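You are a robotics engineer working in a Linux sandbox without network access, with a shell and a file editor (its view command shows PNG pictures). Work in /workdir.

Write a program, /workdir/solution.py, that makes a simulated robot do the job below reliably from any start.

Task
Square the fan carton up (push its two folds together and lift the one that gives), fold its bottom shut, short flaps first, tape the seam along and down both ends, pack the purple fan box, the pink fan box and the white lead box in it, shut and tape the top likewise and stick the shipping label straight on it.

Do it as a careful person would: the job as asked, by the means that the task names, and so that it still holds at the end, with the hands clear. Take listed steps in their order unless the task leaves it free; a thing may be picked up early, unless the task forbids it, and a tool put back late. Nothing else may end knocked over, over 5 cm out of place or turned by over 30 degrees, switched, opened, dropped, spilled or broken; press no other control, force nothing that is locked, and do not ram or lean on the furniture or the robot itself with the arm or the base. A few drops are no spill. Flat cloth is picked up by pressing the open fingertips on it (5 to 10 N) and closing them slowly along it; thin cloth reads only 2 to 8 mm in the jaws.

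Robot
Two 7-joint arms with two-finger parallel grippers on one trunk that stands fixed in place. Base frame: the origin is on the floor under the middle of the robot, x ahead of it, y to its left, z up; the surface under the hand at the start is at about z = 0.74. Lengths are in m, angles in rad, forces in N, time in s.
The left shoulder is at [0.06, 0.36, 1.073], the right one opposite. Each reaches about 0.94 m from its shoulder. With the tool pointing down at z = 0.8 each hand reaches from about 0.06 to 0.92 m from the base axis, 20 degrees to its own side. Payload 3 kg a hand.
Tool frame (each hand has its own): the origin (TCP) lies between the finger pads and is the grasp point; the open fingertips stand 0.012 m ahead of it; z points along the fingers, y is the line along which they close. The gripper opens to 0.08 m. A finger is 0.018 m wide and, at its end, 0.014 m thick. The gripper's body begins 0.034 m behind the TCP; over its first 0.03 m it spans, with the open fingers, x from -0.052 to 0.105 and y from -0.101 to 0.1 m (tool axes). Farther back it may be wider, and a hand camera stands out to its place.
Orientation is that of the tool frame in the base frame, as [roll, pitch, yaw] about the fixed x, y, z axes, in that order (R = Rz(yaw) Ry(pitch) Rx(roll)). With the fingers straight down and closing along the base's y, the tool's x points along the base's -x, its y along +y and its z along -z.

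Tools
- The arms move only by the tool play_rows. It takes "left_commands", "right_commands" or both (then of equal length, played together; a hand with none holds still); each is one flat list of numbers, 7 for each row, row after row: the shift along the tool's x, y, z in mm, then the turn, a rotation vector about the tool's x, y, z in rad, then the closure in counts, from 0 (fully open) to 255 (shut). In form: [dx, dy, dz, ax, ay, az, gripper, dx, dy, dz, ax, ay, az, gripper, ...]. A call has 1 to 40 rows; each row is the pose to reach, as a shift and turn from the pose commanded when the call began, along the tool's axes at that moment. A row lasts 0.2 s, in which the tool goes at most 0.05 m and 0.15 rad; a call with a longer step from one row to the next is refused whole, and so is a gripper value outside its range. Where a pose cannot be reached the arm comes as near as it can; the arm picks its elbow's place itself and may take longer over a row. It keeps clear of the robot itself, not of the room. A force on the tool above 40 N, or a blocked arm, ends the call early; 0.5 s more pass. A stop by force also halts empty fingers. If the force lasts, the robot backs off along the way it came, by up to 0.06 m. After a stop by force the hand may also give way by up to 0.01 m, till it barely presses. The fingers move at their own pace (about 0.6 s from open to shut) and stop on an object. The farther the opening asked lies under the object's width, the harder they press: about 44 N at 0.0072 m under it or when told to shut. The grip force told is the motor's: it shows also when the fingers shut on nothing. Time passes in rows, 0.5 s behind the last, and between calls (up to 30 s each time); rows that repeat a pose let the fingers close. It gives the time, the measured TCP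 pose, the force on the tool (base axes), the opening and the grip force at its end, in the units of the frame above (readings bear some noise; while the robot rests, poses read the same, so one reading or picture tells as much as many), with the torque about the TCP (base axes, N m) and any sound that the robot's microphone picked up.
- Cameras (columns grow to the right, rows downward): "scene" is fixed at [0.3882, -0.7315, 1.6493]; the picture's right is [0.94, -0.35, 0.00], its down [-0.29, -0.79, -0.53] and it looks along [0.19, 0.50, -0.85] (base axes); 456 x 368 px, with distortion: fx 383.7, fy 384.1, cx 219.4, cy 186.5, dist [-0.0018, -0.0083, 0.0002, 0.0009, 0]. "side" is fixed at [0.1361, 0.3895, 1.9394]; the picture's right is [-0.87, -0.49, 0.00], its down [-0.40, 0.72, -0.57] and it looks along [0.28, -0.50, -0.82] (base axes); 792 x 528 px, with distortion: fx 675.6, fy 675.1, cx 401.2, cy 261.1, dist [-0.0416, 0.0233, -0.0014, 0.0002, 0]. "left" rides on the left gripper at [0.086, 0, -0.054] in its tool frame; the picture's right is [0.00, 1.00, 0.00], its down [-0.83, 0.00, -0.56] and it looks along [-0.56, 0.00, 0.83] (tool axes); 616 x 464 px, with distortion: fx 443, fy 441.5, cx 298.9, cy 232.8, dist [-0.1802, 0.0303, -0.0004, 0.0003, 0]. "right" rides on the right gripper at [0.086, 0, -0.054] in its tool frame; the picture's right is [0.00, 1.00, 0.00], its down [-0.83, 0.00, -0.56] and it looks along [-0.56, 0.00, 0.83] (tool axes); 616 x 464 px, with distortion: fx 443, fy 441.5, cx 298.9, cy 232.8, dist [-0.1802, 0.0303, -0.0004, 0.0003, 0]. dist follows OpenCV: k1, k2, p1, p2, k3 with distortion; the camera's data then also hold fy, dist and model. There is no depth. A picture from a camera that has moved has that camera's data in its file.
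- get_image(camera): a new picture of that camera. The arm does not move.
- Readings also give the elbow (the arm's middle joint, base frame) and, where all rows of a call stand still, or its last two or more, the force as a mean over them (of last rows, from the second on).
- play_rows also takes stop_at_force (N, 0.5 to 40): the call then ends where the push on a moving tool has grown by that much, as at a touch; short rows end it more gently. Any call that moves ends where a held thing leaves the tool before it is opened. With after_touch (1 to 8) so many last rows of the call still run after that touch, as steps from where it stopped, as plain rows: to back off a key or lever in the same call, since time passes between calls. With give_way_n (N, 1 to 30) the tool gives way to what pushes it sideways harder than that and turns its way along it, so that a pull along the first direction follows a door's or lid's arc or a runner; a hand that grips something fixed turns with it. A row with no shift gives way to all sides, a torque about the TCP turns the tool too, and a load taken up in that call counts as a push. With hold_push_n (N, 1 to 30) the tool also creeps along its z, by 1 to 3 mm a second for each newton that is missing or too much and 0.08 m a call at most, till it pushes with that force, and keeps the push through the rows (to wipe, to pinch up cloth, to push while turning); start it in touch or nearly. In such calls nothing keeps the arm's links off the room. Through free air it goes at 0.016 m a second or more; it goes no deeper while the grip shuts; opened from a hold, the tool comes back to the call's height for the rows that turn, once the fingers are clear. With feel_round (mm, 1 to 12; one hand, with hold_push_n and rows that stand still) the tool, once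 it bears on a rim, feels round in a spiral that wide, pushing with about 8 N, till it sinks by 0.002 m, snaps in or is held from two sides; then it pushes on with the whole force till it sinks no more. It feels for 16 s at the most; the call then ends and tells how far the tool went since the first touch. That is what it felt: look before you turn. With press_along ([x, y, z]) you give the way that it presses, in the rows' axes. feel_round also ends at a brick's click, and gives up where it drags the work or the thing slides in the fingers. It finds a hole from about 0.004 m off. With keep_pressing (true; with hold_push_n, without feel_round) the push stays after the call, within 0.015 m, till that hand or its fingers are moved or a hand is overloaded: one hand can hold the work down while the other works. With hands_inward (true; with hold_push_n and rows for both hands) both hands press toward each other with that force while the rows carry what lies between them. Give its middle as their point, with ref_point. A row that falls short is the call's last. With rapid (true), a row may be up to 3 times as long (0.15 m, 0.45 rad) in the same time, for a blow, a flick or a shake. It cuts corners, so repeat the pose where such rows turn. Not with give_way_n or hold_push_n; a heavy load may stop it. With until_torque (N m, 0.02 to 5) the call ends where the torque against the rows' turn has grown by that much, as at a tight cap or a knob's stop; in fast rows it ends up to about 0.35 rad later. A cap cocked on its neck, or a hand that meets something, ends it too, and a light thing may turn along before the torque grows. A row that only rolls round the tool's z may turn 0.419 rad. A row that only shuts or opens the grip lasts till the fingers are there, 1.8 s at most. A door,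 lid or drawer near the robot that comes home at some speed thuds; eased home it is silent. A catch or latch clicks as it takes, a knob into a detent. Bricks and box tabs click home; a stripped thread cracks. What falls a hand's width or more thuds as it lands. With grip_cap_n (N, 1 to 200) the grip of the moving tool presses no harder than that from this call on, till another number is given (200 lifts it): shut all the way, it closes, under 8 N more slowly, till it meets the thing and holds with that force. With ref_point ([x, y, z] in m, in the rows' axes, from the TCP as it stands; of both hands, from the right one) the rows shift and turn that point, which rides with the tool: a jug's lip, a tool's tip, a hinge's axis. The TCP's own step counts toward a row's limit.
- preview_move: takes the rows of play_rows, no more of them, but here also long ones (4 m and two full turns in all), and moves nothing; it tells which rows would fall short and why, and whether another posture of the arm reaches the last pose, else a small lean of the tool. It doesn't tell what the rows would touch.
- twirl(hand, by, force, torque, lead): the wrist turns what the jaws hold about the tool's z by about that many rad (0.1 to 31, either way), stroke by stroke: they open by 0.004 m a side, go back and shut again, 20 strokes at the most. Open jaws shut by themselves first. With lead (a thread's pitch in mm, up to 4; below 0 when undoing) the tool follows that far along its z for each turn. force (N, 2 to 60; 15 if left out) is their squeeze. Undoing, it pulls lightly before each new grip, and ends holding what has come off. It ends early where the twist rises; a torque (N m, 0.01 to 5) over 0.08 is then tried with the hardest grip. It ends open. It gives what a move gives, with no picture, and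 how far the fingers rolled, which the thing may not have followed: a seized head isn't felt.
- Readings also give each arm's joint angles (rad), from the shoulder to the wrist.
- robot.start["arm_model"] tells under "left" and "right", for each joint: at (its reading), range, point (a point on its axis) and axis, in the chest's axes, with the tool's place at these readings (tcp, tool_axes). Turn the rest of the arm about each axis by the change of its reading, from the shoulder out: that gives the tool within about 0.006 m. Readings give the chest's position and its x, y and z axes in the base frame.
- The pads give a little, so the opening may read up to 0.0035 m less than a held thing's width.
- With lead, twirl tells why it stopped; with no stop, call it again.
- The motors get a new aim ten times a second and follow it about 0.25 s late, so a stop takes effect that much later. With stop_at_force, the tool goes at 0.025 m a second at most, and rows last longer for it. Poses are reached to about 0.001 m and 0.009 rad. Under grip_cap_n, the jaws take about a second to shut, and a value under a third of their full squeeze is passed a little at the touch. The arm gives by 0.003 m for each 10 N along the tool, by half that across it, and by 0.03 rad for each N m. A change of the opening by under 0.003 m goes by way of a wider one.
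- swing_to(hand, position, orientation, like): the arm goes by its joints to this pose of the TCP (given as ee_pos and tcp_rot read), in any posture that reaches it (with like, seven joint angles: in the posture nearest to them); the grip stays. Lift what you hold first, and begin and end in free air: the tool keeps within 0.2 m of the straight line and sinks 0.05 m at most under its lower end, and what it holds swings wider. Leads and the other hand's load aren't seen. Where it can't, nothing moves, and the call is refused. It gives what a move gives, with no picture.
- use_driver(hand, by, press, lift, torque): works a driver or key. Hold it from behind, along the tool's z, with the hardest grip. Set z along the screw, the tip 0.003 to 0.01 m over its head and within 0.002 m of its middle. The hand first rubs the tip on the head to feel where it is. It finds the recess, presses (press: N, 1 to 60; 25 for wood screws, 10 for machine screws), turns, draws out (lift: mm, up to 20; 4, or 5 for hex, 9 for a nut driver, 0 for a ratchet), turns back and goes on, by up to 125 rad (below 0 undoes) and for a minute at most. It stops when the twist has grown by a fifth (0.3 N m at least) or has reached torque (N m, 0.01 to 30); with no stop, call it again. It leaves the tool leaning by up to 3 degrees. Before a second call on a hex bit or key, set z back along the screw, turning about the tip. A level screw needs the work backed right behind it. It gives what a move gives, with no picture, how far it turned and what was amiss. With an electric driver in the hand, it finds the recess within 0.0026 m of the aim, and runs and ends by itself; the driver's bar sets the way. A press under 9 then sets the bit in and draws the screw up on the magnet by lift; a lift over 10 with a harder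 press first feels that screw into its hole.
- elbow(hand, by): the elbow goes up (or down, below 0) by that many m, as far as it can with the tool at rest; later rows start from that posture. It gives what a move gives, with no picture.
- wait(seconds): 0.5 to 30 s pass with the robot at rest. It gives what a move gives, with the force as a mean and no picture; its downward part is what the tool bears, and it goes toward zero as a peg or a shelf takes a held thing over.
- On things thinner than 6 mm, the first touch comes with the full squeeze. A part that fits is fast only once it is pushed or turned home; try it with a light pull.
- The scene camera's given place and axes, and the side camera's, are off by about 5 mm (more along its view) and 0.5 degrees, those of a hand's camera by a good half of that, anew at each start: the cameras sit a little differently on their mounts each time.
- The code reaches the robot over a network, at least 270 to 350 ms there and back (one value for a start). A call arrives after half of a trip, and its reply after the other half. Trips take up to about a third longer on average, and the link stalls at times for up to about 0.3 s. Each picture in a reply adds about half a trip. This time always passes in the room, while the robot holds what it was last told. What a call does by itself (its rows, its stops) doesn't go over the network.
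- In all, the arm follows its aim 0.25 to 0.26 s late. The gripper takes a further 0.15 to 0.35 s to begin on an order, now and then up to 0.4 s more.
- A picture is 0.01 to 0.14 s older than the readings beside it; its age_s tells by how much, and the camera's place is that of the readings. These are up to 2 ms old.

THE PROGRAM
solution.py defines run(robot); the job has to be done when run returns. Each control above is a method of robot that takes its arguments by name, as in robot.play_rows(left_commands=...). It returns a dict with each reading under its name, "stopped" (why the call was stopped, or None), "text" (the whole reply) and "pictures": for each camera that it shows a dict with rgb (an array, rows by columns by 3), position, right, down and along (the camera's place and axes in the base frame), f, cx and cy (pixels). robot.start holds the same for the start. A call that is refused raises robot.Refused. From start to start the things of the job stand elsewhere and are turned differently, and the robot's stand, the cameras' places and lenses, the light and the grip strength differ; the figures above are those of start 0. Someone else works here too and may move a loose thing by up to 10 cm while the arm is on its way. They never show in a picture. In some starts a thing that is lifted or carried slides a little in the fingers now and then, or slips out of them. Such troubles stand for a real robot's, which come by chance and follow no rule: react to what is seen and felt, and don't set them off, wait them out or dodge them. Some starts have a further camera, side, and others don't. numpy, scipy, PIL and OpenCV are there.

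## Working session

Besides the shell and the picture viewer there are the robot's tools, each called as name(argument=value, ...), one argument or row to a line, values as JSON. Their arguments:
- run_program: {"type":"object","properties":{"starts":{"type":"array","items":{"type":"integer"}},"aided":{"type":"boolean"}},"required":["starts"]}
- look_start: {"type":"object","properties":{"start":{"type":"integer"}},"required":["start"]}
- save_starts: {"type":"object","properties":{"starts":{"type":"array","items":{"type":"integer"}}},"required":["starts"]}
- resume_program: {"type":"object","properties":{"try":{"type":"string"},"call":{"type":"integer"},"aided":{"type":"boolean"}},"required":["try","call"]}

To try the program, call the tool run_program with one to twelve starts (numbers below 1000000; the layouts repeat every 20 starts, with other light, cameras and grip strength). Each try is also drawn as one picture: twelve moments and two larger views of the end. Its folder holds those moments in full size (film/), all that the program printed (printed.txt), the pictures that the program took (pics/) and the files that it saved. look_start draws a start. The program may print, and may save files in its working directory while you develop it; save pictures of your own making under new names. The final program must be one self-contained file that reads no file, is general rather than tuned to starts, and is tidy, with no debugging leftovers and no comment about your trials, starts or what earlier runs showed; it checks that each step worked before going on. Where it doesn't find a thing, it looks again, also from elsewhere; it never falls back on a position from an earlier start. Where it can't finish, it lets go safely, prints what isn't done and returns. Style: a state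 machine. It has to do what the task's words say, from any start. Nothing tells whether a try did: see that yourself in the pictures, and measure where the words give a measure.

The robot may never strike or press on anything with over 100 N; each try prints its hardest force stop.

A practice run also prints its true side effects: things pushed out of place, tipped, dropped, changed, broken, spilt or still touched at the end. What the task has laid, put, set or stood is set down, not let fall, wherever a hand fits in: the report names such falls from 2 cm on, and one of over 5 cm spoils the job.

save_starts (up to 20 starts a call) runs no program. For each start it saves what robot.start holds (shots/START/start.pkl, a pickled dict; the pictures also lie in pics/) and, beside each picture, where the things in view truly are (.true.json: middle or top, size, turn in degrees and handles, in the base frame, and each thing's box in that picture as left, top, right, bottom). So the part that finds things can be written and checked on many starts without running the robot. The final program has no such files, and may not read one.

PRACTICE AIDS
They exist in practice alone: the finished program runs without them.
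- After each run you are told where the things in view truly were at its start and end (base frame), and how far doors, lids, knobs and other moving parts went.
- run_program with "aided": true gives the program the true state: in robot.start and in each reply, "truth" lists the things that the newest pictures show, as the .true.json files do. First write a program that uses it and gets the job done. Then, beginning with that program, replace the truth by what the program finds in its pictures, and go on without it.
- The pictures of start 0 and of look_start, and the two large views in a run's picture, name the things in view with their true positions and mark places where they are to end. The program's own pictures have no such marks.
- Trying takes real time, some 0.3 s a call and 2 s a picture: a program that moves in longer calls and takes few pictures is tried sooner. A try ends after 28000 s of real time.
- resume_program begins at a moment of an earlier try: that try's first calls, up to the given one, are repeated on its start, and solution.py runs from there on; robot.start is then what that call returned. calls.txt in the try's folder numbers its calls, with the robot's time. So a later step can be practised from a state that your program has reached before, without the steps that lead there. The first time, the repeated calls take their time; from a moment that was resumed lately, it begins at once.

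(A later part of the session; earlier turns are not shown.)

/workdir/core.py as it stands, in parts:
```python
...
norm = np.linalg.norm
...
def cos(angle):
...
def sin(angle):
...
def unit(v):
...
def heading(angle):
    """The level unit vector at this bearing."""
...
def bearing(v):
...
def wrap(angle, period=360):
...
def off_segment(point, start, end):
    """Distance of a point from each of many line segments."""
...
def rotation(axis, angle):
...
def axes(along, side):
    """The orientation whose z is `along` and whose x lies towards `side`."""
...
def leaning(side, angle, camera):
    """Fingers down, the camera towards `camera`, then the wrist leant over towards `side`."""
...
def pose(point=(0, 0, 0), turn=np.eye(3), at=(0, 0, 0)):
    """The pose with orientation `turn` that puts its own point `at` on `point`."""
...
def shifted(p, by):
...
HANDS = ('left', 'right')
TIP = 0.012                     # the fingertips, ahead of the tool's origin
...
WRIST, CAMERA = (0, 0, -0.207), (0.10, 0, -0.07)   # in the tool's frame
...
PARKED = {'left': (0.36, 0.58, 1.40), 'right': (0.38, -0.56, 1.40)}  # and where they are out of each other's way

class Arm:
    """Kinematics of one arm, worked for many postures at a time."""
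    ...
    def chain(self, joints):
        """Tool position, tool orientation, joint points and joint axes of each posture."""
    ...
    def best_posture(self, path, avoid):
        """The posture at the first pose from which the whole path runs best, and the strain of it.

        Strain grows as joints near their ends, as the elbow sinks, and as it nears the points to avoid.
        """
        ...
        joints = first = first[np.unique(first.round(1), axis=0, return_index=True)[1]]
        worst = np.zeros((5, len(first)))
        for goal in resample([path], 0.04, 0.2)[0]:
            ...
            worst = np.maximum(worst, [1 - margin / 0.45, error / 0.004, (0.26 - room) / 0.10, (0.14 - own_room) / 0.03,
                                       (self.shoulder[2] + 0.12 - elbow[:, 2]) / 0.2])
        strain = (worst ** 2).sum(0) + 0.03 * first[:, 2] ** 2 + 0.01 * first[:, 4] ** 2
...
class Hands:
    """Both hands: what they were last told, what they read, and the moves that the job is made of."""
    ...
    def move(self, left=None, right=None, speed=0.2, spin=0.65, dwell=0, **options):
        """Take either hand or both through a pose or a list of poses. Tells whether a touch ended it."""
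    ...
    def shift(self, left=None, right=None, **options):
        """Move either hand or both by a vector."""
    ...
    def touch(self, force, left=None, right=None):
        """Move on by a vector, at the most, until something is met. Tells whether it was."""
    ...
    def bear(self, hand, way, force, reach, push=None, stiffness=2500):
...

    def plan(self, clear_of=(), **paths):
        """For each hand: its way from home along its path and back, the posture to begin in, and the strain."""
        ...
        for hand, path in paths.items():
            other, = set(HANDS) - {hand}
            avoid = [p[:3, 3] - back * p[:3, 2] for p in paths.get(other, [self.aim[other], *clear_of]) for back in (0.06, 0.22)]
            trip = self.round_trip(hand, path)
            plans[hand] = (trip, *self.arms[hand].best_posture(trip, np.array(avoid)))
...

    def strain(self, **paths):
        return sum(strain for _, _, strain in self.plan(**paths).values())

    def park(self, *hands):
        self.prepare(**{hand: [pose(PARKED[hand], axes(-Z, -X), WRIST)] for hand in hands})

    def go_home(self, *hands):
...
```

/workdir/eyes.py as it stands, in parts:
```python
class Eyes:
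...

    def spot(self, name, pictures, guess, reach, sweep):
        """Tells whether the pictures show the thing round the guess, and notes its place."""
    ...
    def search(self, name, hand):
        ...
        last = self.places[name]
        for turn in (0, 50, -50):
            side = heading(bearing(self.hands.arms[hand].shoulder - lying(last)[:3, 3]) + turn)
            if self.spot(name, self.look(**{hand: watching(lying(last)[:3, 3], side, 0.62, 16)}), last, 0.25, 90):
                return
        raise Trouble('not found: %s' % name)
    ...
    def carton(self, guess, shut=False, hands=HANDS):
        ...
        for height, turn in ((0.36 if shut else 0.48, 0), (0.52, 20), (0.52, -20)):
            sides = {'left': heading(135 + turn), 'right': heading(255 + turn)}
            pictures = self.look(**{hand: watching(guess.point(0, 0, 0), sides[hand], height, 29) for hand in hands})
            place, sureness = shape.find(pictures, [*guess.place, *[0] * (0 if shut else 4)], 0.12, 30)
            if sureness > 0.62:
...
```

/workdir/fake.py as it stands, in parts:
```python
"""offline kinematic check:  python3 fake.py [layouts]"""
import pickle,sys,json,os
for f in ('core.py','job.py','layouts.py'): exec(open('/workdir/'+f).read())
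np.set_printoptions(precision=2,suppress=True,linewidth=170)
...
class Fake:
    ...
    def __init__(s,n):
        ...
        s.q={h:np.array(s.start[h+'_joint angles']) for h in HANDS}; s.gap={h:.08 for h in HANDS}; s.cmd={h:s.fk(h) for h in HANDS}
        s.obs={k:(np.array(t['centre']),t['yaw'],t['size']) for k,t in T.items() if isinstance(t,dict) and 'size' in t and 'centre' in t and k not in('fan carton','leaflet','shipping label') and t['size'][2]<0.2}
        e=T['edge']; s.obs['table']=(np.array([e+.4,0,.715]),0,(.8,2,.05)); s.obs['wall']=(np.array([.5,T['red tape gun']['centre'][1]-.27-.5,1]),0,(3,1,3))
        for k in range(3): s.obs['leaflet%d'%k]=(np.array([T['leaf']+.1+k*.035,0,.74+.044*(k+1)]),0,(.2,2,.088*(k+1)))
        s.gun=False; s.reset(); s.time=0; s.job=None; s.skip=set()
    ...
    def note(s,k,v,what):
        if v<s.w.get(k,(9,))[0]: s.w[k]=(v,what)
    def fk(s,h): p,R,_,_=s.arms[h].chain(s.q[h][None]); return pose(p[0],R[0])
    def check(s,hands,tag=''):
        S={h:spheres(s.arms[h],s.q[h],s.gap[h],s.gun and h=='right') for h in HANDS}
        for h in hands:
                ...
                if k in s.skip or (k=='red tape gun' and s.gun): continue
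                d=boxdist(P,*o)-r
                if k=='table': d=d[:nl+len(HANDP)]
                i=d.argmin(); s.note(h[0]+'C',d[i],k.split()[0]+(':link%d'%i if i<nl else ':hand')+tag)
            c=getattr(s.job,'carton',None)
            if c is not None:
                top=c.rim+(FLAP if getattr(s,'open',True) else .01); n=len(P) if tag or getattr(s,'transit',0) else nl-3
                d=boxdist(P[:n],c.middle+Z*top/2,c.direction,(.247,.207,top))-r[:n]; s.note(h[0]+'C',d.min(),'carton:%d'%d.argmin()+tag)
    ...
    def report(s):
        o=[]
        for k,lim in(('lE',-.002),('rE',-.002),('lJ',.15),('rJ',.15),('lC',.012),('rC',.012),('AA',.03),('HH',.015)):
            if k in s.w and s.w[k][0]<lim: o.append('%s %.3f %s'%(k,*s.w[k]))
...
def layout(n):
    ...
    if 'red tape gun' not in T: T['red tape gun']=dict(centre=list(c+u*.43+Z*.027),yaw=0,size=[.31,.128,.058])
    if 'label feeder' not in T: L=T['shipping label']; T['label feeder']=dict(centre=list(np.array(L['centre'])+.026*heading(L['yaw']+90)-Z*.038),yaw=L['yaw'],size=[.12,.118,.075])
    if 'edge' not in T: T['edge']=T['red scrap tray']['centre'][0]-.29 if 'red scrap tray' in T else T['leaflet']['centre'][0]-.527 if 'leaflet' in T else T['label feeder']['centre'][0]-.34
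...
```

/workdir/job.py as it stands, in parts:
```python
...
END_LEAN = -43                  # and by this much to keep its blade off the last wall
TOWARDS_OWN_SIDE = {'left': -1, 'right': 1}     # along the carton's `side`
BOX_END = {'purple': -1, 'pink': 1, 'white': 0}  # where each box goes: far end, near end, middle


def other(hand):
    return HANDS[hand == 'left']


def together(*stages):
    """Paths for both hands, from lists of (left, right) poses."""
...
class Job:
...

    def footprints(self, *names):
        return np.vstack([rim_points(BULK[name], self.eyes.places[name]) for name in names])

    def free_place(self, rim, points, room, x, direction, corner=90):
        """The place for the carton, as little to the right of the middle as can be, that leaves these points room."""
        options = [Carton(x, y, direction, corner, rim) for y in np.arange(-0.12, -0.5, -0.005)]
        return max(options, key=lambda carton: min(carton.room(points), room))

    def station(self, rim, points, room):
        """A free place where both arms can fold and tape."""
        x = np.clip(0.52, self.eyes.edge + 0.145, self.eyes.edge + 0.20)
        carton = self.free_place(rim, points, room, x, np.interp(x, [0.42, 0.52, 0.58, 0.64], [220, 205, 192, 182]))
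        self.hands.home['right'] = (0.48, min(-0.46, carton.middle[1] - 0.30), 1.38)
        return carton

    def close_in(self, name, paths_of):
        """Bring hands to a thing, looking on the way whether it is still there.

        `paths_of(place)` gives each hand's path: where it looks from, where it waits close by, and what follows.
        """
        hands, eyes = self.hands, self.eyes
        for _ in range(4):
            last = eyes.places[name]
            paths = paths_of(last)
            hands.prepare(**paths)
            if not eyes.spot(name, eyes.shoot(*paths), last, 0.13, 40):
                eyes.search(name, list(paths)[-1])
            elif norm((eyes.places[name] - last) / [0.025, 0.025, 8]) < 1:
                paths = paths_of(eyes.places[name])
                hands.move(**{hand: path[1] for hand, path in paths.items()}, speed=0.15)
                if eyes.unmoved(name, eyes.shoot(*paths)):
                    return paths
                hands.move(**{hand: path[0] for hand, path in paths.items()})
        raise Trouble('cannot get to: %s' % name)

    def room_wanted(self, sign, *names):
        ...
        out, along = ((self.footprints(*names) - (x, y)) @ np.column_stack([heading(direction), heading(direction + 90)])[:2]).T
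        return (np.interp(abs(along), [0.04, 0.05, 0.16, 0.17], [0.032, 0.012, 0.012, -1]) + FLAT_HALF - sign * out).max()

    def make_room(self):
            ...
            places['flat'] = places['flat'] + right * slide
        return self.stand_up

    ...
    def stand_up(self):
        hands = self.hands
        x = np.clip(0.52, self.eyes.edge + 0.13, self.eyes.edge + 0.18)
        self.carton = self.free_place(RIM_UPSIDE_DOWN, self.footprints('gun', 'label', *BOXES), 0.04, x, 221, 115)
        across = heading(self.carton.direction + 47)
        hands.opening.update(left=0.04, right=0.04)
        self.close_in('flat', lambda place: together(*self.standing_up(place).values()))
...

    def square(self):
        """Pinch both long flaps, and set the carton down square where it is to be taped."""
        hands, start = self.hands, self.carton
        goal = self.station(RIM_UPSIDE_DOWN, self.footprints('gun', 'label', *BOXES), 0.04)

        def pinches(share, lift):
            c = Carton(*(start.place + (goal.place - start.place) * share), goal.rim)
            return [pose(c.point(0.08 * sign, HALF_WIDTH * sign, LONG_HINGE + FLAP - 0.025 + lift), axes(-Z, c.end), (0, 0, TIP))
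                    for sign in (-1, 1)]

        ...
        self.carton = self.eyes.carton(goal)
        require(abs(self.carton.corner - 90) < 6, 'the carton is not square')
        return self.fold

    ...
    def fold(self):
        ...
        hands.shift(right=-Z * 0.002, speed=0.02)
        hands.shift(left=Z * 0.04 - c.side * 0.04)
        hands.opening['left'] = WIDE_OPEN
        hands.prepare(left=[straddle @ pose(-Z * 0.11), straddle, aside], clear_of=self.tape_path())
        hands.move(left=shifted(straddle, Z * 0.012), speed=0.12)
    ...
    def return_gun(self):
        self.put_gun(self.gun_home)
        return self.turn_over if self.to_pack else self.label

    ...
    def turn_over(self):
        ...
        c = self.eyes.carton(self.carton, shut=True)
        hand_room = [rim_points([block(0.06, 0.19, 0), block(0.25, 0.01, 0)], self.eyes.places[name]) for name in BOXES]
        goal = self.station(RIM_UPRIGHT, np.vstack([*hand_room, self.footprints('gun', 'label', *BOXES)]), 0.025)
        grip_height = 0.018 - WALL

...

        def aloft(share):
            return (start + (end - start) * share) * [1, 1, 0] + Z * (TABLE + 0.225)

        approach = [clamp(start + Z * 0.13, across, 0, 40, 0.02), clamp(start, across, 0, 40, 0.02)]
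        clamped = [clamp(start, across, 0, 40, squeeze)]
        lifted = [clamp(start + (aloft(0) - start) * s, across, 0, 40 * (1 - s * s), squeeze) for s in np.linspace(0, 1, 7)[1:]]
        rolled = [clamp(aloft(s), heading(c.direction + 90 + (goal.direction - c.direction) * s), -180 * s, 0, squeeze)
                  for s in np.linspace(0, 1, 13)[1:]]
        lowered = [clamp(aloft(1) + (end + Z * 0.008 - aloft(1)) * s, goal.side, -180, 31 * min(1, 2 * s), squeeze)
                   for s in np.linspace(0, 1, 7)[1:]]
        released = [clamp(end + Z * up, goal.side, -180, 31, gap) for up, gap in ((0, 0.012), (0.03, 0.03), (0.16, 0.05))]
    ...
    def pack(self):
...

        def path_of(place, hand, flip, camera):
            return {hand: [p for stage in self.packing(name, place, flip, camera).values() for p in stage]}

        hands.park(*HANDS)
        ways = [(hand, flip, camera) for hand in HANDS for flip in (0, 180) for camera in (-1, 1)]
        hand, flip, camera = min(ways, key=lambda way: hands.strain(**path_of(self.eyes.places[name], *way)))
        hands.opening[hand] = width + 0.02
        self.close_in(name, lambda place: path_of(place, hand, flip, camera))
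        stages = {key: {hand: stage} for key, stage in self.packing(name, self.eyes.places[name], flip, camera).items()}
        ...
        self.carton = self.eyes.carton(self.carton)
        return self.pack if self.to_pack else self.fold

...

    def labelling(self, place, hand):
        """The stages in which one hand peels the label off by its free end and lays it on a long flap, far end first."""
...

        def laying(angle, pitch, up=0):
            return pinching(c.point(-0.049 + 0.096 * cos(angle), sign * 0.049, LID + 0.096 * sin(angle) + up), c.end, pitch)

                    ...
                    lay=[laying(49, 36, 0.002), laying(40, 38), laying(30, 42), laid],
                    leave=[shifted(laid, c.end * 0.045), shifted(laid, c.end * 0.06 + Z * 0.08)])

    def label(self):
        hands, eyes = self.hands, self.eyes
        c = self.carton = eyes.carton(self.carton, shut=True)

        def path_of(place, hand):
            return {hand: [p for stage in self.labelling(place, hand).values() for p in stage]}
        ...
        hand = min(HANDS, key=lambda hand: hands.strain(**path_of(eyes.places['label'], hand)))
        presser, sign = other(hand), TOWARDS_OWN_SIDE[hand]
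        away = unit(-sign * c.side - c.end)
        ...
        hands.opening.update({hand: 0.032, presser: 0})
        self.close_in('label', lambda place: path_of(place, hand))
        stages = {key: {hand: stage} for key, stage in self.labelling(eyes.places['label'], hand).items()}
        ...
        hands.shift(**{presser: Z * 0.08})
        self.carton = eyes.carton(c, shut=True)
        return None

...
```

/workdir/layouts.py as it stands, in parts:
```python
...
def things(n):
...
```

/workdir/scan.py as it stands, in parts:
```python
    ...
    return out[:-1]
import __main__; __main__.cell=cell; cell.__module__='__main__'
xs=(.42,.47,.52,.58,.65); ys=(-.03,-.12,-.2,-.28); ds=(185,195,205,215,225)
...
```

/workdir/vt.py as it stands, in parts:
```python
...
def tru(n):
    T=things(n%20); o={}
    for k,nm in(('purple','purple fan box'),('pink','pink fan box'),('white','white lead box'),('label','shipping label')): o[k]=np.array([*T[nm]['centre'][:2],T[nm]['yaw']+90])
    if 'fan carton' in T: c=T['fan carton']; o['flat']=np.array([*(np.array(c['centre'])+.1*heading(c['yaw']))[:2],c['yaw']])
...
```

```bash
cd /workdir && python3 - <<'E'
s=open('core.py').read()
s=s.replace("""    def strain(self, **paths):
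        return sum(strain for _, _, strain in self.plan(**paths).values())

    def park(self, *hands):
        self.prepare(**{hand: [pose(PARKED[hand], axes(-Z, -X), WRIST)] for hand in hands})
""","""    def strain(self, hand, path):
        \"\"\"How hard a path is for one arm while the other is parked.\"\"\"
        return self.arms[hand].best_posture(self.round_trip(hand, path), np.array([PARKED[other(hand)]]))[1]

    def park(self, hand):
        self.prepare(**{hand: [pose(PARKED[hand], axes(-Z, -X), WRIST)]})
""")
s=s.replace("""            other, = set(HANDS) - {hand}
            avoid = [p[:3, 3] - back * p[:3, 2] for p in paths.get(other, [self.aim[other], *clear_of]) for back in (0.06, 0.22)]
""","""            others = paths.get(other(hand), [self.aim[other(hand)], *clear_of])
            avoid = [p[:3, 3] - back * p[:3, 2] for p in others for back in (0.06, 0.22)]
""")
s=s.replace("""class Arm:""","""def other(hand):
    return HANDS[hand == 'left']


class Arm:""")
open('core.py','w').write(s)
s=open('job.py').read()
s=s.replace("""def other(hand):
    return HANDS[hand == 'left']


""","")
s=s.replace("""        hands.park(*HANDS)
        ways =""","""        ways =""")
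s=s.replace("key=lambda way: hands.strain(**path_of(self.eyes.places[name], *way)))","key=lambda way: hands.strain(way[0], path_of(self.eyes.places[name], *way)))\n        hands.park(other(hand))")
s=s.replace("return {hand: [p for stage in self.packing(name, place, flip, camera).values() for p in stage]}","return chain(self.packing(name, place, flip, camera))")
s=s.replace("def path_of(place, hand, flip, camera):","def path_of(place, flip, camera):")
s=s.replace("path_of(self.eyes.places[name], *way)","path_of(self.eyes.places[name], *way[1:])")
s=s.replace("lambda place: path_of(place, hand, flip, camera))","lambda place: {hand: path_of(place, flip, camera)})")
a=s.index("        def path_of(place, hand):"); b=s.index("        presser, sign =")
s=s[:a]+"        hand = min(HANDS, key=lambda hand: hands.strain(hand, chain(self.labelling(eyes.places['label'], hand))))\n"+s[b:]
s=s.replace("        self.close_in('label', lambda place: path_of(place, hand))","        hands.park(presser)\n        self.close_in('label', lambda place: {hand: chain(self.labelling(place, hand))})")
s=s.replace("def together(*stages):","def chain(stages):\n    return [p for stage in stages.values() for p in stage]\n\n\ndef together(*stages):")
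s=s.replace("c = self.carton = eyes.carton(self.carton, shut=True)\n\n        hand =","c = self.carton = eyes.carton(self.carton, shut=True)\n        hand =")
open('job.py','w').write(s)
s=open('fake.py').read()
s=s.replace("for f in ('core.py','job.py','layouts.py')","for f in ('core.py','things.py','sight.py','eyes.py','job.py','layouts.py')")
open('fake.py','w').write(s)
E
cat > fakejob.py <<'E'
def require(*a): pass
NAMES=dict(purple='purple fan box',pink='pink fan box',white='white lead box',label='shipping label')
def truth_place(T,name):
    if name=='gun': g=T['red tape gun']; return np.array([*(np.array(g['centre'])+.035*heading(g['yaw'])+.009*heading(g['yaw']+90))[:2],g['yaw']])
    if name=='flat': c=T['fan carton']; return np.array([*(np.array(c['centre'])+.1*heading(c['yaw']))[:2],c['yaw']])
    t=T[NAMES[name]]; return np.array([*t['centre'][:2],180+wrap(t['yaw']+90-180,180)])
Eyes.shoot=lambda s,*h:[]
def _spot(s,name,*a): s.places.setdefault(name,truth_place(s.robot.T,name)); return True
Eyes.spot=_spot; Eyes.unmoved=lambda *a:True
Shape.find=lambda s,p,g,*a:(np.array(g)*([1,1,1,1]+[0]*(len(g)-4)),1)
_prep=Hands.prepare
def prep(s,**k):
    r=s.robot; r.transit=1
    if 'clear_of' in k: r.open=False
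    try: _prep(s,**k)
    finally: r.transit=0
    if os.environ.get('V'): print('   ',sys._getframe(1).f_code.co_name,list(k),r.report())
Hands.prepare=prep
Hands.bear=lambda s,*a,**k:0.0
_take,_put=Job.take_gun,Job.put_gun
def take(s): r=s.hands.robot; r.skip={'red tape gun'}; _take(s); r.gun=True; r.skip=set()
def put(s,place):
    r=s.hands.robot; r.skip={'red tape gun'}; _put(s,place); r.gun=False; r.skip=set(); r.obs['red tape gun']=(np.array([*place[:2],.769])-.035*heading(place[2])-.009*heading(place[2]+90),*r.obs['red tape gun'][1:])
Job.take_gun,Job.put_gun=take,put
def one(n):
    global table_edge
    r=Fake(n); j=r.job=Job(r); table_edge=lambda p:r.T['edge']-.006; out='%2d'%n; st=j.survey; info=''; r.open=True
    while st:
        ph=st.__name__; r.skip=set()
        if ph=='pack': ph=j.to_pack[0]; r.obs.pop(NAMES[ph]); r.open=True
        if ph=='label': r.skip={'label feeder'}
        if ph=='stand_up': r.job=None
        try: st=st()
        except Trouble as e: out+='\n     %s TROUBLE %s'%(ph,e); break
        r.job=j
        if ph in('stand_up','square','turn_over'): info+=' %s'%j.carton.place[:3]
        w=r.report()
        if w: out+='\n     %s: %s'%(ph,w)
        if ph==os.environ.get('END'): break
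    return out[:2]+info+' t=%.0f'%r.time+out[2:]
if __name__=='__main__':
    from multiprocessing import Pool
    with Pool(2) as p:
        for o in p.imap(one,[int(a) for a in sys.argv[1:]] or range(20)): print(o)
E
export OMP_NUM_THREADS=1 OPENBLAS_NUM_THREADS=1; time python3 fake.py 6 3
```

```text
 6 [  0.52  -0.12 221.  ] [  0.52  -0.12 205.  ] [  0.52  -0.14 205.  ] t=805
     stand_up: lC 0.005 purple:hand; rC -0.006 red:hand
     fold: HH 0.013 l37/body
     white: lC 0.002 carton:9
     fold: AA 0.027 l37/9; HH 0.013 l37/body
     label: lJ 0.031 j5~; AA 0.030 l37/9
 3 [  0.46  -0.32 221.  ] [  0.48  -0.35 210.7 ] [  0.48  -0.41 210.7 ] t=893
     stand_up: lE -0.016 [ 0.34 -0.19  1.37]; lJ 0.000 j4; lC -0.003 purple:hand; rC -0.001 red:hand
     square: lE -0.279 [ 0.36 -0.22  1.37]; lJ 0.000 j4
     fold: lJ 0.082 j4; AA -0.047 l12/0; HH 0.010 r9/body
     turn_over: lE -0.163 [ 0.42 -0.25  0.96]; lJ 0.000 j4
     purple: lE -0.073 [ 0.36 -0.28  1.27]; lJ 0.000 j4
     pink: lE -0.073 [ 0.36 -0.28  1.27]; lJ 0.000 j4
     white: lE -0.073 [ 0.36 -0.28  1.27]; lJ 0.000 j4; rC 0.002 carton:9
     fold: lE -0.071 [ 0.41 -0.44  0.86]; lJ 0.000 j4; AA -0.016 l37/9; HH -0.016 r9/body
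     tape: lE -0.031 [ 0.41 -0.44  0.89]; lJ 0.000 j4; rC 0.011 leaflet2:link12
     label: lE -0.445 [ 0.53 -0.43  0.86]; rE -0.010 [ 0.43 -0.5   0.89]; lJ 0.000 j4; rJ 0.000 j2; lC -0.069 table:link10; AA -0.064 l6/4; HH 0.012 r2/body<string>:240: UserWarning: Gimbal lock detected. Setting third angle to zero since it is not possible to uniquely determine all angles.
<string>:240: UserWarning: Gimbal lock detected. Setting third angle to zero since it is not possible to uniquely determine all angles.

real	0m25.771s
user	0m49.538s
sys	0m0.184s
```

```bash
cd /workdir && python3 - <<'E'
s=open('eyes.py').read()
s=s.replace('''    def spot(self, name''','''    def lookout(self, hand, target, side, height, tilt):
        """A pose for looking at a point from about this bearing, drawn in towards the shoulder as far as need be."""
        offset = heading(side) * height * np.tan(np.radians(tilt))
        reach = (target + offset - self.hands.arms[hand].shoulder) * [1, 1, 0]
        offset -= reach * max(0, 1 - 0.46 / norm(reach))
        return watching(target, unit(offset), height, np.degrees(np.arctan2(norm(offset), height)))

    def spot(self, name''')
s=s.replace('''        for turn in (0, 50, -50):
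            side = heading(bearing(self.hands.arms[hand].shoulder - lying(last)[:3, 3]) + turn)
            if self.spot(name, self.look(**{hand: watching(lying(last)[:3, 3], side, 0.62, 16)}), last, 0.25, 90):
''','''        for side in (180, 130, 230):
            if self.spot(name, self.look(**{hand: self.lookout(hand, lying(last)[:3, 3], side, 0.62, 14)}), last, 0.25, 90):
''')
s=s.replace('''            sides = {'left': heading(135 + turn), 'right': heading(255 + turn)}
            pictures = self.look(**{hand: watching(guess.point(0, 0, 0), sides[hand], height, 29) for hand in hands})
''','''            sides = {'left': 125 + turn, 'right': 265 + turn}
            pictures = self.look(**{hand: self.lookout(hand, guess.point(0, 0, 0), sides[hand], height, 29) for hand in hands})
''')
open('eyes.py','w').write(s)
s=open('job.py').read()
s=s.replace("[0.04, 0.05, 0.16, 0.17], [0.032, 0.012, 0.012, -1]","[0.11, 0.12, 0.16, 0.17], [0.031, 0.012, 0.012, -1]")
open('job.py','w').write(s)
s=open('fake.py').read()
s=s.replace("""        if v<s.w.get(k,(9,))[0]: s.w[k]=(v,what)""","""        if v<s.w.get(k,(9,))[0]:
            f=sys._getframe(1)
            while f and not isinstance(f.f_locals.get('self'),(Job,Eyes)): f=f.f_back
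            s.w[k]=(v,what+'@%s%d'%(f.f_code.co_name[:3],f.f_lineno))""")
s=s.replace("':hand')+tag)","':h%d'%(i-nl))+tag)")
s=s.replace("import pickle,sys,json,os","import pickle,sys,json,os,warnings; warnings.simplefilter('ignore')")
# finer gun model
s=s.replace("""                d=boxdist(P,*o)-r
""","""                d=boxdist(P,*o)-r
                if k=='red tape gun':
                    Q=(P-o[0])@axes(Z,heading(o[1]))-[.035,.009,0]
                    d=np.minimum(np.maximum(norm(Q[:,:2],axis=1)-.055,Q[:,2]-.027),np.minimum(boxdist(Q,np.array([-.125,-.027,0]),0,(.131,.022,.03)),boxdist(Q,np.array([.06,-.052,0]),0,(.12,.044,.056))))-r
""")
s=s.replace("('AA',.03),('HH',.015)","('AA',.02),('HH',.01)").replace("('lJ',.15),('rJ',.15),('lC',.012),('rC',.012)","('lJ',.08),('rJ',.08),('lC',.008),('rC',.008)")
s=s.replace("n=len(P) if tag or getattr(s,'transit',0) else nl-3","n=len(P) if tag or getattr(s,'transit',0) else nl-4")
open('fake.py','w').write(s)
E
export OMP_NUM_THREADS=1 OPENBLAS_NUM_THREADS=1; time python3 fake.py
```

```text
 0 [  0.52  -0.28 221.  ] [  0.52  -0.29 205.  ] [  0.52  -0.34 205.  ] t=827
     stand_up: lC -0.003 purple:h53@sta188
     turn_over: lJ 0.007 j5@tur421
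     label: AA -0.004 l38/8@lab549; HH -0.004 r8/body@lab549
 1 [  0.38  -0.12 221.  ] [  0.4   -0.12 220.  ] [  0.4   -0.12 220.  ] t=857
     make_room: rC -0.002 wall:link4@put310
     fold: AA -0.014 l13/9@fol271; HH -0.015 r9/body@fol271
     fetch_gun: rC -0.036 wall:link4@tak297
     return_gun: rC 0.006 wall:link4@put310
     turn_over: lE -0.190 [ 0.33 -0.03  0.96]@tur422; lJ 0.000 j5@tur421; rC 0.007 leaflet1:link12@tur425
     fold: AA -0.014 l13/9@fol271; HH -0.014 r9/body@fol271
     fetch_gun: rC -0.022 wall:link4@tak297
     tape: rC -0.016 leaflet2:link12@tap357
     return_gun: rC 0.006 wall:link4@put310
     label: AA -0.001 l69/9@lab549; HH -0.004 r9/back@lab549
 2 [  0.53  -0.19 221.  ] [  0.55  -0.2  199.37] [  0.55  -0.26 199.37] t=840
     stand_up: lC -0.003 purple:h53@sta188
     pink: rE -0.149 [0.54 0.28 1.  ]@pac482; rJ 0.000 j2@clo86
 3 [  0.46  -0.32 221.  ] [  0.48  -0.35 210.7 ] [  0.48  -0.41 210.7 ] t=881
     stand_up: lJ 0.059 j5@sta183; lC -0.003 purple:h53@sta188
     fold: AA -0.047 l12/0@fol257
     turn_over: lE -0.163 [ 0.42 -0.25  0.96]@tur421; lJ 0.000 j5@tur421
     white: rC 0.003 label:h18@pac480
     fold: lE -0.071 [ 0.41 -0.44  0.86]@fol273; lJ 0.000 j4@fol260; AA -0.016 l37/9@fol271; HH -0.016 r9/body@fol271
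     tape: lE -0.031 [ 0.41 -0.44  0.89]@tap372; lJ 0.000 j4@tap372
     label: lE -0.445 [ 0.53 -0.43  0.86]@lab544; rE -0.010 [ 0.43 -0.5   0.89]@lab548; lJ 0.000 j4@lab541; rJ 0.000 j2@clo91; lC -0.069 table:link10@lab550; AA -0.064 l6/4@lab543
 4 [  0.43  -0.12 221.  ] [  0.45  -0.15 215.2 ] [  0.45  -0.17 215.2 ] t=815
     stand_up: lC -0.024 purple:h26@sta186
     fold: AA 0.012 l37/9@fol271
     turn_over: lE -0.078 [ 0.39 -0.08  0.96]@tur422; lJ 0.000 j5@tur419
     white: lC 0.008 label:h56@pac479
     fold: lJ 0.029 j7@fol273; AA 0.018 l37/9@fol271
     tape: lJ 0.077 j7@tap372
     label: AA 0.005 l37/9@lab549; HH 0.005 r9/body@lab549
 5 [  0.43  -0.18 221.  ] [  0.45  -0.2  214.9 ] [  0.45  -0.23 214.9 ] t=820
     stand_up: lC -0.003 purple:h53@sta188
     fold: AA 0.010 l37/9@fol271; HH 0.009 r9/body@fol271
     turn_over: lE -0.125 [ 0.39 -0.14  0.9 ]@tur423; lJ 0.000 j5@tur418
     fold: AA 0.014 l37/9@fol271
     label: AA -0.006 l39/8@lab549; HH -0.007 r8/body@lab549
 6 [  0.52  -0.12 221.  ] [  0.52  -0.12 205.  ] [  0.52  -0.14 205.  ] t=804
     stand_up: lC 0.005 purple:h53@sta188
     label: lJ 0.031 j5~@clo86
 7 [  0.43  -0.12 221.  ] [  0.45  -0.12 214.9 ] [  0.45  -0.13 214.9 ] t=817
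     fold: AA 0.016 l37/9@fol271
     turn_over: lE -0.049 [ 0.39 -0.04  0.96]@tur422; lJ 0.000 j5@tur419
     label: AA 0.008 l37/9@lab549; HH 0.008 r9/body@lab549
 8 [  0.43  -0.14 221.  ] [  0.45  -0.15 215.2 ] [  0.45  -0.21 215.2 ] t=840
     stand_up: lC -0.004 purple:h53@sta188
     fold: AA 0.012 l37/9@fol271
     turn_over: lE -0.113 [ 0.35 -0.07  0.99]@tur425; lJ 0.000 j5@tur419
     fold: lJ 0.076 j7@fol273; AA 0.014 l37/9@fol271
     label: rE -0.153 [ 0.39 -0.31  0.96]@lab548; rJ 0.000 j2@clo86
 9 [  0.52  -0.21 221.  ] [  0.52  -0.24 205.  ] [  0.52  -0.26 205.  ] t=840
     stand_up: lC -0.015 purple:h53@sta187
     label: AA -0.012 l39/7@lab549; HH -0.012 r7/body@lab549
10 [  0.52  -0.12 221.  ] [  0.52  -0.15 205.  ] [  0.52  -0.21 205.  ] t=811
     stand_up: lC 0.002 purple:h26@sta188
11 [  0.52  -0.12 221.  ] [  0.52  -0.12 205.  ] [  0.52  -0.17 205.  ] t=809
     stand_up: lC 0.006 purple:h53@sta188
     label: rE -0.139 [ 0.52 -0.22  0.93]@lab540; rJ 0.000 j6@lab539
12 [  0.48  -0.23 221.  ] [  0.5   -0.21 207.7 ] [  0.5   -0.26 207.7 ] t=823
     turn_over: lE -0.008 [ 0.45 -0.16  0.96]@tur422; lJ 0.000 j5@tur422
     label: AA -0.013 l38/8@lab549; HH -0.014 r8/body@lab549
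13 [  0.48  -0.23 221.  ] [  0.5   -0.26 207.55] [  0.5   -0.3  207.55] t=823
     stand_up: lC -0.003 purple:h53@sta188
     turn_over: lE -0.022 [ 0.45 -0.16  0.96]@tur421; lJ 0.000 j5@tur421
     label: AA -0.010 l38/8@lab549; HH -0.011 r8/body@lab549
14 [  0.38  -0.18 221.  ] [  0.4  -0.2 220. ] [  0.4   -0.24 220.  ] t=827
     stand_up: lC -0.003 purple:h53@sta188
     fold: AA 0.005 l13/9@fol271; HH 0.005 r9/body@fol271
     turn_over: lE -0.146 [ 0.33 -0.11  0.96]@tur422; lJ 0.000 j5@tur421; rC 0.007 leaflet1:link12@tur425
     fold: AA -0.017 l37/9@fol271; HH -0.018 r9/body@fol271
     tape: rC -0.016 leaflet2:link12@tap357
     label: AA -0.012 l39/8@lab549; HH -0.012 r8/body@lab549
15 [  0.48  -0.2  221.  ] [  0.5   -0.21 207.7 ] [  0.5   -0.27 207.7 ] t=837
     stand_up: lC 0.005 purple:h53@sta188; rC 0.002 red:h33@sta179
     turn_over: lE -0.009 [ 0.45 -0.17  0.96]@tur422; lJ 0.000 j5@tur422
     label: AA -0.012 l38/8@lab549; HH -0.013 r8/body@lab549
16 [  0.54  -0.12 221.  ] [  0.56  -0.16 196.33] [  0.56  -0.18 196.33] t=809
     stand_up: lC -0.002 purple:h53@sta188
17 [  0.63  -0.17 221.  ] [  0.65  -0.17 182.  ] [  0.65  -0.21 182.  ] t=827
     stand_up: lJ 0.060 j4@sta180; lC -0.011 purple:h53@sta188
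     square: lE -0.121 [ 0.72 -0.07  1.07]@squ212; lJ 0.000 j4@squ209
     return_gun: rC 0.004 leaflet0:h104@put310
     pink: lE -0.366 [ 0.68 -0.21  0.84]@pac489; lJ 0.000 j7@pac482; lC -0.048 white:link10@pac489
     fold: lE -0.006 [ 0.47 -0.18  0.9 ]@fol260; lJ 0.000 j5@fol260
     return_gun: rC 0.004 leaflet0:h104@put310
18 [  0.57  -0.18 221.  ] [  0.58  -0.17 191.52] [  0.58  -0.23 191.52] t=819
     stand_up: lC -0.003 purple:h53@sta188
     fold: lE -0.032 [ 0.45 -0.1   0.92]@fol264; lJ 0.000 j6@fol264
     label: lE -0.281 [ 0.62 -0.27  0.87]@lab550; rE -0.014 [ 0.64 -0.51  1.23]@clo86; lJ 0.000 j4@lab541; rJ 0.000 j2@clo86; lC -0.052 carton:29@lab541
19 [  0.38  -0.18 221.  ] [  0.4   -0.21 220.  ] [  0.4   -0.25 220.  ] t=854
     stand_up: rJ 0.019 j2@sta183; lC -0.012 purple:h53@sta188
     fold: AA 0.005 l13/9@fol271; HH 0.005 r9/body@fol271
     turn_over: lE -0.137 [ 0.33 -0.13  0.96]@tur422; lJ 0.000 j5@tur421; rC 0.008 leaflet1:link12@tur425
     fold: AA -0.019 l37/9@fol271; HH -0.021 r9/body@fol271
     tape: rC -0.015 leaflet2:link12@tap357
     label: AA -0.029 l39/8@lab549; HH -0.030 r8/body@lab549
real	5m6.513s
user	9m57.297s
sys	0m0.293s
```

```bash
cd /workdir && python3 - <<'E'
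s=open('job.py').read()
def rep(a,b,cnt=1):
    global s
    assert a in s,a
    s=s.replace(a,b)
def between(a,b,new):
    global s
    i=s.index(a); j=s.index(b,i); s=s[:i]+new+s[j:]
between("    def footprints(self","    def close_in(",'''    def footprints(self, *names):
        """Points round these things, or else round all that stands on the table beside the carton."""
        return np.vstack([rim_points(BULK[name], self.eyes.places[name]) for name in names or ('gun', 'label', *self.to_pack)])

    def places_along(self, rim, direction, corner, nearest, wished, farthest):
        """Places for the carton in a row from the middle to the right, at an x that suits the table."""
        x = np.clip(wished, self.eyes.edge + nearest, self.eyes.edge + farthest)
        return [Carton(x, y, direction(x), corner, rim) for y in np.arange(-0.12, -0.5, -0.005)]

    def station(self, rim):
        """A free place where both arms can fold and tape."""
        others = self.footprints()
        options = self.places_along(rim, lambda x: np.interp(x, [0.42, 0.52, 0.58, 0.64], [220, 205, 192, 182]), 90, 0.135, 0.52, 0.20)
        carton = max(options, key=lambda option: min(option.room(others), 0.03))
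        self.hands.home['right'] = (0.48, min(-0.46, carton.middle[1] - 0.30), 1.38)
        return carton

    def packers(self, carton, name):
        """The hands that can pick this box up beside the carton and reach into it."""
        place = self.eyes.places[name]
        if carton.room(rim_points([block(0.08, 0.204, 0), block(0.26, 0.03, 0)], place)) < 0.015:
            return []
        return [hand for hand in HANDS if all(norm(p[:2] - self.hands.arms[hand].shoulder[:2]) < 0.77 for p in (place, carton.middle))]

    def packing_place(self):
        """A free place from which as many of the next boxes as can be are packed."""
        others = self.footprints()

        def merit(carton):
            return min(carton.room(others), 0.03), *[bool(self.packers(carton, name)) for name in self.to_pack]

        return max(self.places_along(RIM_UPRIGHT, lambda x: 180, 90, 0.13, 0.46, 0.21), key=merit)

''')
between("        x = np.clip(0.52, self.eyes.edge + 0.13","        hands.opening.update(left=0.04",'''        across = heading(-92)
        others = np.vstack([self.footprints(), self.footprints('label', 'purple', 'pink') + across[:2] * 0.12])
        options = self.places_along(RIM_UPSIDE_DOWN, lambda x: 221, 115, 0.13, 0.52, 0.18)
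        self.carton = max(options, key=lambda option: min(option.room(others), 0.035))
''')
between("    def square(self):","        def pinches",'''    def carry_carton(self, goal):
        """Pinch both long flaps of the open carton, and set it down square at another place."""
        hands, start = self.hands, self.carton

''')
rep('''            return [pose(c.point(0.08 * sign, HALF_WIDTH * sign, LONG_HINGE + FLAP - 0.025 + lift), axes(-Z, c.end), (0, 0, TIP))
                    for sign in (-1, 1)]''','''            return [pose(c.point(along, across, LONG_HINGE + FLAP - 0.025 + lift), axes(-Z, c.end), (0, 0, TIP))
                    for along, across in ((-0.065, -HALF_WIDTH), (0.09, HALF_WIDTH))]''')
rep('''        require(abs(self.carton.corner - 90) < 6, 'the carton is not square')
''','''
    def square(self):
        self.carry_carton(self.station(self.carton.rim))
        require(abs(self.carton.corner - 90) < 6, 'the carton is not square')
''')
rep("hands.shift(left=Z * 0.04 - c.side * 0.04)","hands.shift(left=Z * 0.04 - c.side * 0.13)")
rep("left=[straddle @ pose(-Z * 0.11), straddle, aside]","left=[shifted(straddle, Z * 0.05 - c.side * 0.14), straddle, aside]")
between("        hand_room = [rim","        grip_height","        goal = self.packing_place()\n")
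between("        def aloft(share):","        lowered = [clamp",'''        def aloft(share):
            return (start + (end - start) * share) * [1, 1, 0] + Z * (TABLE + 0.225)

        approach = [clamp(start + Z * 0.13, across, 0, 40, 0.02), clamp(start, across, 0, 40, 0.02)]
        clamped = [clamp(start, across, 0, 40, squeeze)]
        lifted = [clamp(start + (aloft(0) - start) * s, across, 0, 40 - 25 * s * s, squeeze) for s in np.linspace(0, 1, 5)[1:]]
        lifted += [clamp(aloft(s), heading(c.direction + 90 + (goal.direction - c.direction) * s), 0, 15 * (1 - s), squeeze)
                   for s in np.linspace(0, 1, 7)[1:]]
        rolled = [clamp(aloft(1), goal.side, roll, 0, squeeze) for roll in np.linspace(0, -180, 13)[1:]]
''')
rep("        ways = [(hand, flip, camera) for hand in HANDS for","""        if not self.packers(self.carton, name):
            self.carry_carton(self.packing_place())
        ways = [(hand, flip, camera) for hand in self.packers(self.carton, name) or HANDS for""")
rep("return self.pack if self.to_pack else self.fold","return self.pack if self.to_pack else self.square")
between("    def labelling(self","        def laying",'''    def labelling(self, place):
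        """The stages in which the left hand peels the label off by its free end and lays it on a long flap, far end first."""
        c, free_end = self.carton, heading(place[2])

        def pinching(point, behind, pitch):
            """The fingertips on this point of a label that slopes down ahead; the wrist lies to the left of its line."""
            in_line = axes(-behind * cos(pitch) - Z * sin(pitch), np.cross(behind, Z))
            return pose(point, in_line @ rotation(Y, -25), (0, 0, TIP))

''')
rep("sign * 0.049, LID + 0.096","-LABEL_OFFSET, LID + 0.096")
between("        hand = min(HANDS, key=lambda hand: hands.strain(hand, chain(self.labelling","        self.carton = eyes.carton(c, shut=True)\n        return None",'''        away = unit(c.side - c.end)
        dabs = [fingertip_on(c.point(along, -LABEL_OFFSET, LID + 0.008), Z, leaning(away, 22, away))
                for along in np.linspace(-0.044, 0.046, 6)]
        hands.opening.update(left=0.032, right=0)
        self.close_in('label', lambda place: {'left': chain(self.labelling(place))})
        stages = self.labelling(eyes.places['label'])
        hands.move(left=stages['pinch'], speed=0.05)
        hands.grip(left=0.010)
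        hands.shift(left=Z * 0.010, speed=0.04)
        hands.grip(left=0)
        hands.move(left=stages['peel'], speed=0.04)
        hands.go_home('right')
        hands.move(left=stages['carry'], speed=0.12)
        hands.move(left=stages['lay'], speed=0.03)
        hands.prepare(right=[shifted(dabs[0], c.side * 0.12 + Z * 0.06), *dabs])
        for dab in dabs:
            hands.move(right=dab, speed=0.08)
            require(hands.touch(6, right=-Z * 0.018), 'the lid was not felt')
            hands.bear('right', -Z, 12, 0.008)
            if dab is dabs[0]:
                hands.grip(left=0.024)
                hands.move(left=stages['leave'], speed=0.04)
                hands.go_home('left')
            hands.move(right=dab, speed=0.04)
        hands.shift(right=Z * 0.08)
''')
rep("shifted(laid, c.end * 0.06 + Z * 0.08)]","shifted(laid, c.end * 0.05 + Z * 0.06), shifted(laid, Z * 0.08 - c.side * 0.15)]")
rep("TOWARDS_OWN_SIDE = {'left': -1, 'right': 1}     # along the carton's `side`\n","LABEL_OFFSET = 0.049            # from the seam to the label's middle\n")
open('job.py','w').write(s)
s=open('core.py').read()
rep("worst = np.zeros((5, len(first)))","worst = np.zeros((6, len(first)))")
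rep("""                                       (self.shoulder[2] + 0.12 - elbow[:, 2]) / 0.2])""","""                                       (self.shoulder[2] + 0.12 - elbow[:, 2]) / 0.2,
                                       (abs(elbow[:, 1]) - np.maximum(0.56, abs(wrist[:, 1]))) / 0.06])""")
rep("as the elbow sinks, and as it nears","as the elbow sinks or sticks out, and as it nears")
open('core.py','w').write(s)
s=open('fake.py').read()
rep("""        for k in range(3): s.obs['leaflet%d'%k]=(np.array([T['leaf']+.1+k*.035,0,.74+.044*(k+1)]),0,(.2,2,.088*(k+1)))""","""        s.obs['leaflet']=None""")
rep("""                d=boxdist(P,*o)-r
""","""                d=(off_segment(P*[1,0,1],np.array([s.T['leaf'],0,.74]),np.array([s.T['leaf']+.097,0,1.005])) if o is None else boxdist(P,*o))-r
""")
open('fake.py','w').write(s)
s=open('fakejob.py').read()
rep("if ph in('stand_up','square','turn_over'): info+=' %s'%j.carton.place[:3]","""p='%.2f,%.2f,%d'%tuple(j.carton.place[:3]) if j.carton else ''
        if not info.endswith(p): info+=' %s:%s'%(ph[:3],p)""")
open('fakejob.py','w').write(s)
E
export OMP_NUM_THREADS=1 OPENBLAS_NUM_THREADS=1; time python3 fake.py 0 1 2 3 4 8 11 14 17 18
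```

```text
 0 sta:0.52,-0.35,221 squ:0.52,-0.28,205 tur:0.48,-0.32,180 squ:0.52,-0.27,205 t=863
     stand_up: lJ 0.054 j3@sta205
     label: lE -0.090 [ 0.58 -0.03  0.82]@lab555; lJ 0.000 j6@clo104; lC -0.008 table:h27@lab555
 1 sta:0.38,-0.17,221 squ:0.40,-0.12,220 tur:0.41,-0.12,180 squ:0.40,-0.12,220 t=898
     make_room: rJ 0.077 j4@clo109
     turn_over: lE -0.083 [ 0.34 -0.02  0.97]@tur442; lJ 0.000 j5@tur442
     fetch_gun: rJ 0.078 j4@clo109
     tape: rC -0.005 leaflet:link12@tap378
     label: lE -0.037 [0.49 0.14 0.82]@lab555; lJ 0.000 j5@clo109
 2 sta:0.53,-0.24,221 squ:0.54,-0.19,201 tur:0.53,-0.23,180 squ:0.54,-0.12,201 t=868
     label: lE -0.024 [ 0.43 -0.1   0.88]@lab570; lJ 0.000 j1@lab561
 3 sta:0.46,-0.36,221 squ:0.48,-0.34,210 tur:0.46,-0.36,180 squ:0.48,-0.26,210 t=908
     stand_up: lJ 0.059 j5@sta202
     fold: AA -0.041 l12/0@fol276
     turn_over: lE -0.034 [ 0.42 -0.24  0.97]@tur442; lJ 0.000 j5@tur442
     white: rC 0.003 label:h18@pac503
     tape: lE -0.004 [ 0.46 -0.02  1.02]@tap402
     label: lE -0.042 [0.5 0.  0.9]@clo109; lJ 0.000 j5@clo109
 4 sta:0.43,-0.24,221 squ:0.45,-0.14,215 tur:0.46,-0.15,180 squ:0.45,-0.14,215 t=851
     turn_over: lE -0.040 [ 0.39 -0.05  0.97]@tur442; lJ 0.000 j5@tur442; lC 0.002 purple:h54@tur446
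     white: lC 0.008 label:h56@pac502
     label: lE -0.066 [ 0.34 -0.15  0.94]@lab570; lJ 0.000 j7@clo104
 8 sta:0.43,-0.18,221 squ:0.45,-0.14,215 tur:0.46,-0.18,180 squ:0.45,-0.12,215 t=874
     turn_over: lE -0.040 [ 0.39 -0.05  0.97]@tur442; lJ 0.000 j5@tur442
     label: lE -0.060 [0.62 0.3  1.2 ]@lab571; lJ 0.000 j7@clo109
11 sta:0.52,-0.18,221 squ:0.52,-0.12,205 tur:0.50,-0.17,180 squ:0.52,-0.12,205 t=842
     label: lE -0.127 [0.62 0.28 1.2 ]@lab571; lJ 0.000 j7@lab555
14 sta:0.38,-0.25,221 squ:0.40,-0.19,220 tur:0.41,-0.22,180 squ:0.40,-0.17,220 t=865
     turn_over: lE -0.095 [ 0.35 -0.09  0.97]@tur442; lJ 0.000 j5@tur442
     square: rJ 0.029 j4@car224
     tape: lE -0.047 [0.42 0.02 1.02]@tap402; lJ 0.000 j3@tap402; rC -0.005 leaflet:link12@tap378
     label: lE -0.042 [0.5  0.07 0.93]@lab559; lJ 0.000 j5@clo109
17 sta:0.63,-0.25,221 squ:0.64,-0.16,182 tur:0.63,-0.15,180 whi:0.63,-0.21,180 squ:0.64,-0.16,182 t=900
     stand_up: lJ 0.060 j4@sta199
     return_gun: rC 0.005 leaflet:h104@put331
     fold: lJ 0.037 j1@fol286
     return_gun: rC 0.005 leaflet:h104@put331
18 sta:0.57,-0.24,221 squ:0.57,-0.17,193 tur:0.57,-0.22,180 squ:0.57,-0.16,193 t=844
     stand_up: lC 0.006 white:h76@sta198
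     label: lE -0.063 [0.56 0.17 1.12]@lab571; lJ 0.000 j7@lab571
real	2m5.371s
user	3m57.815s
sys	0m0.313s
```

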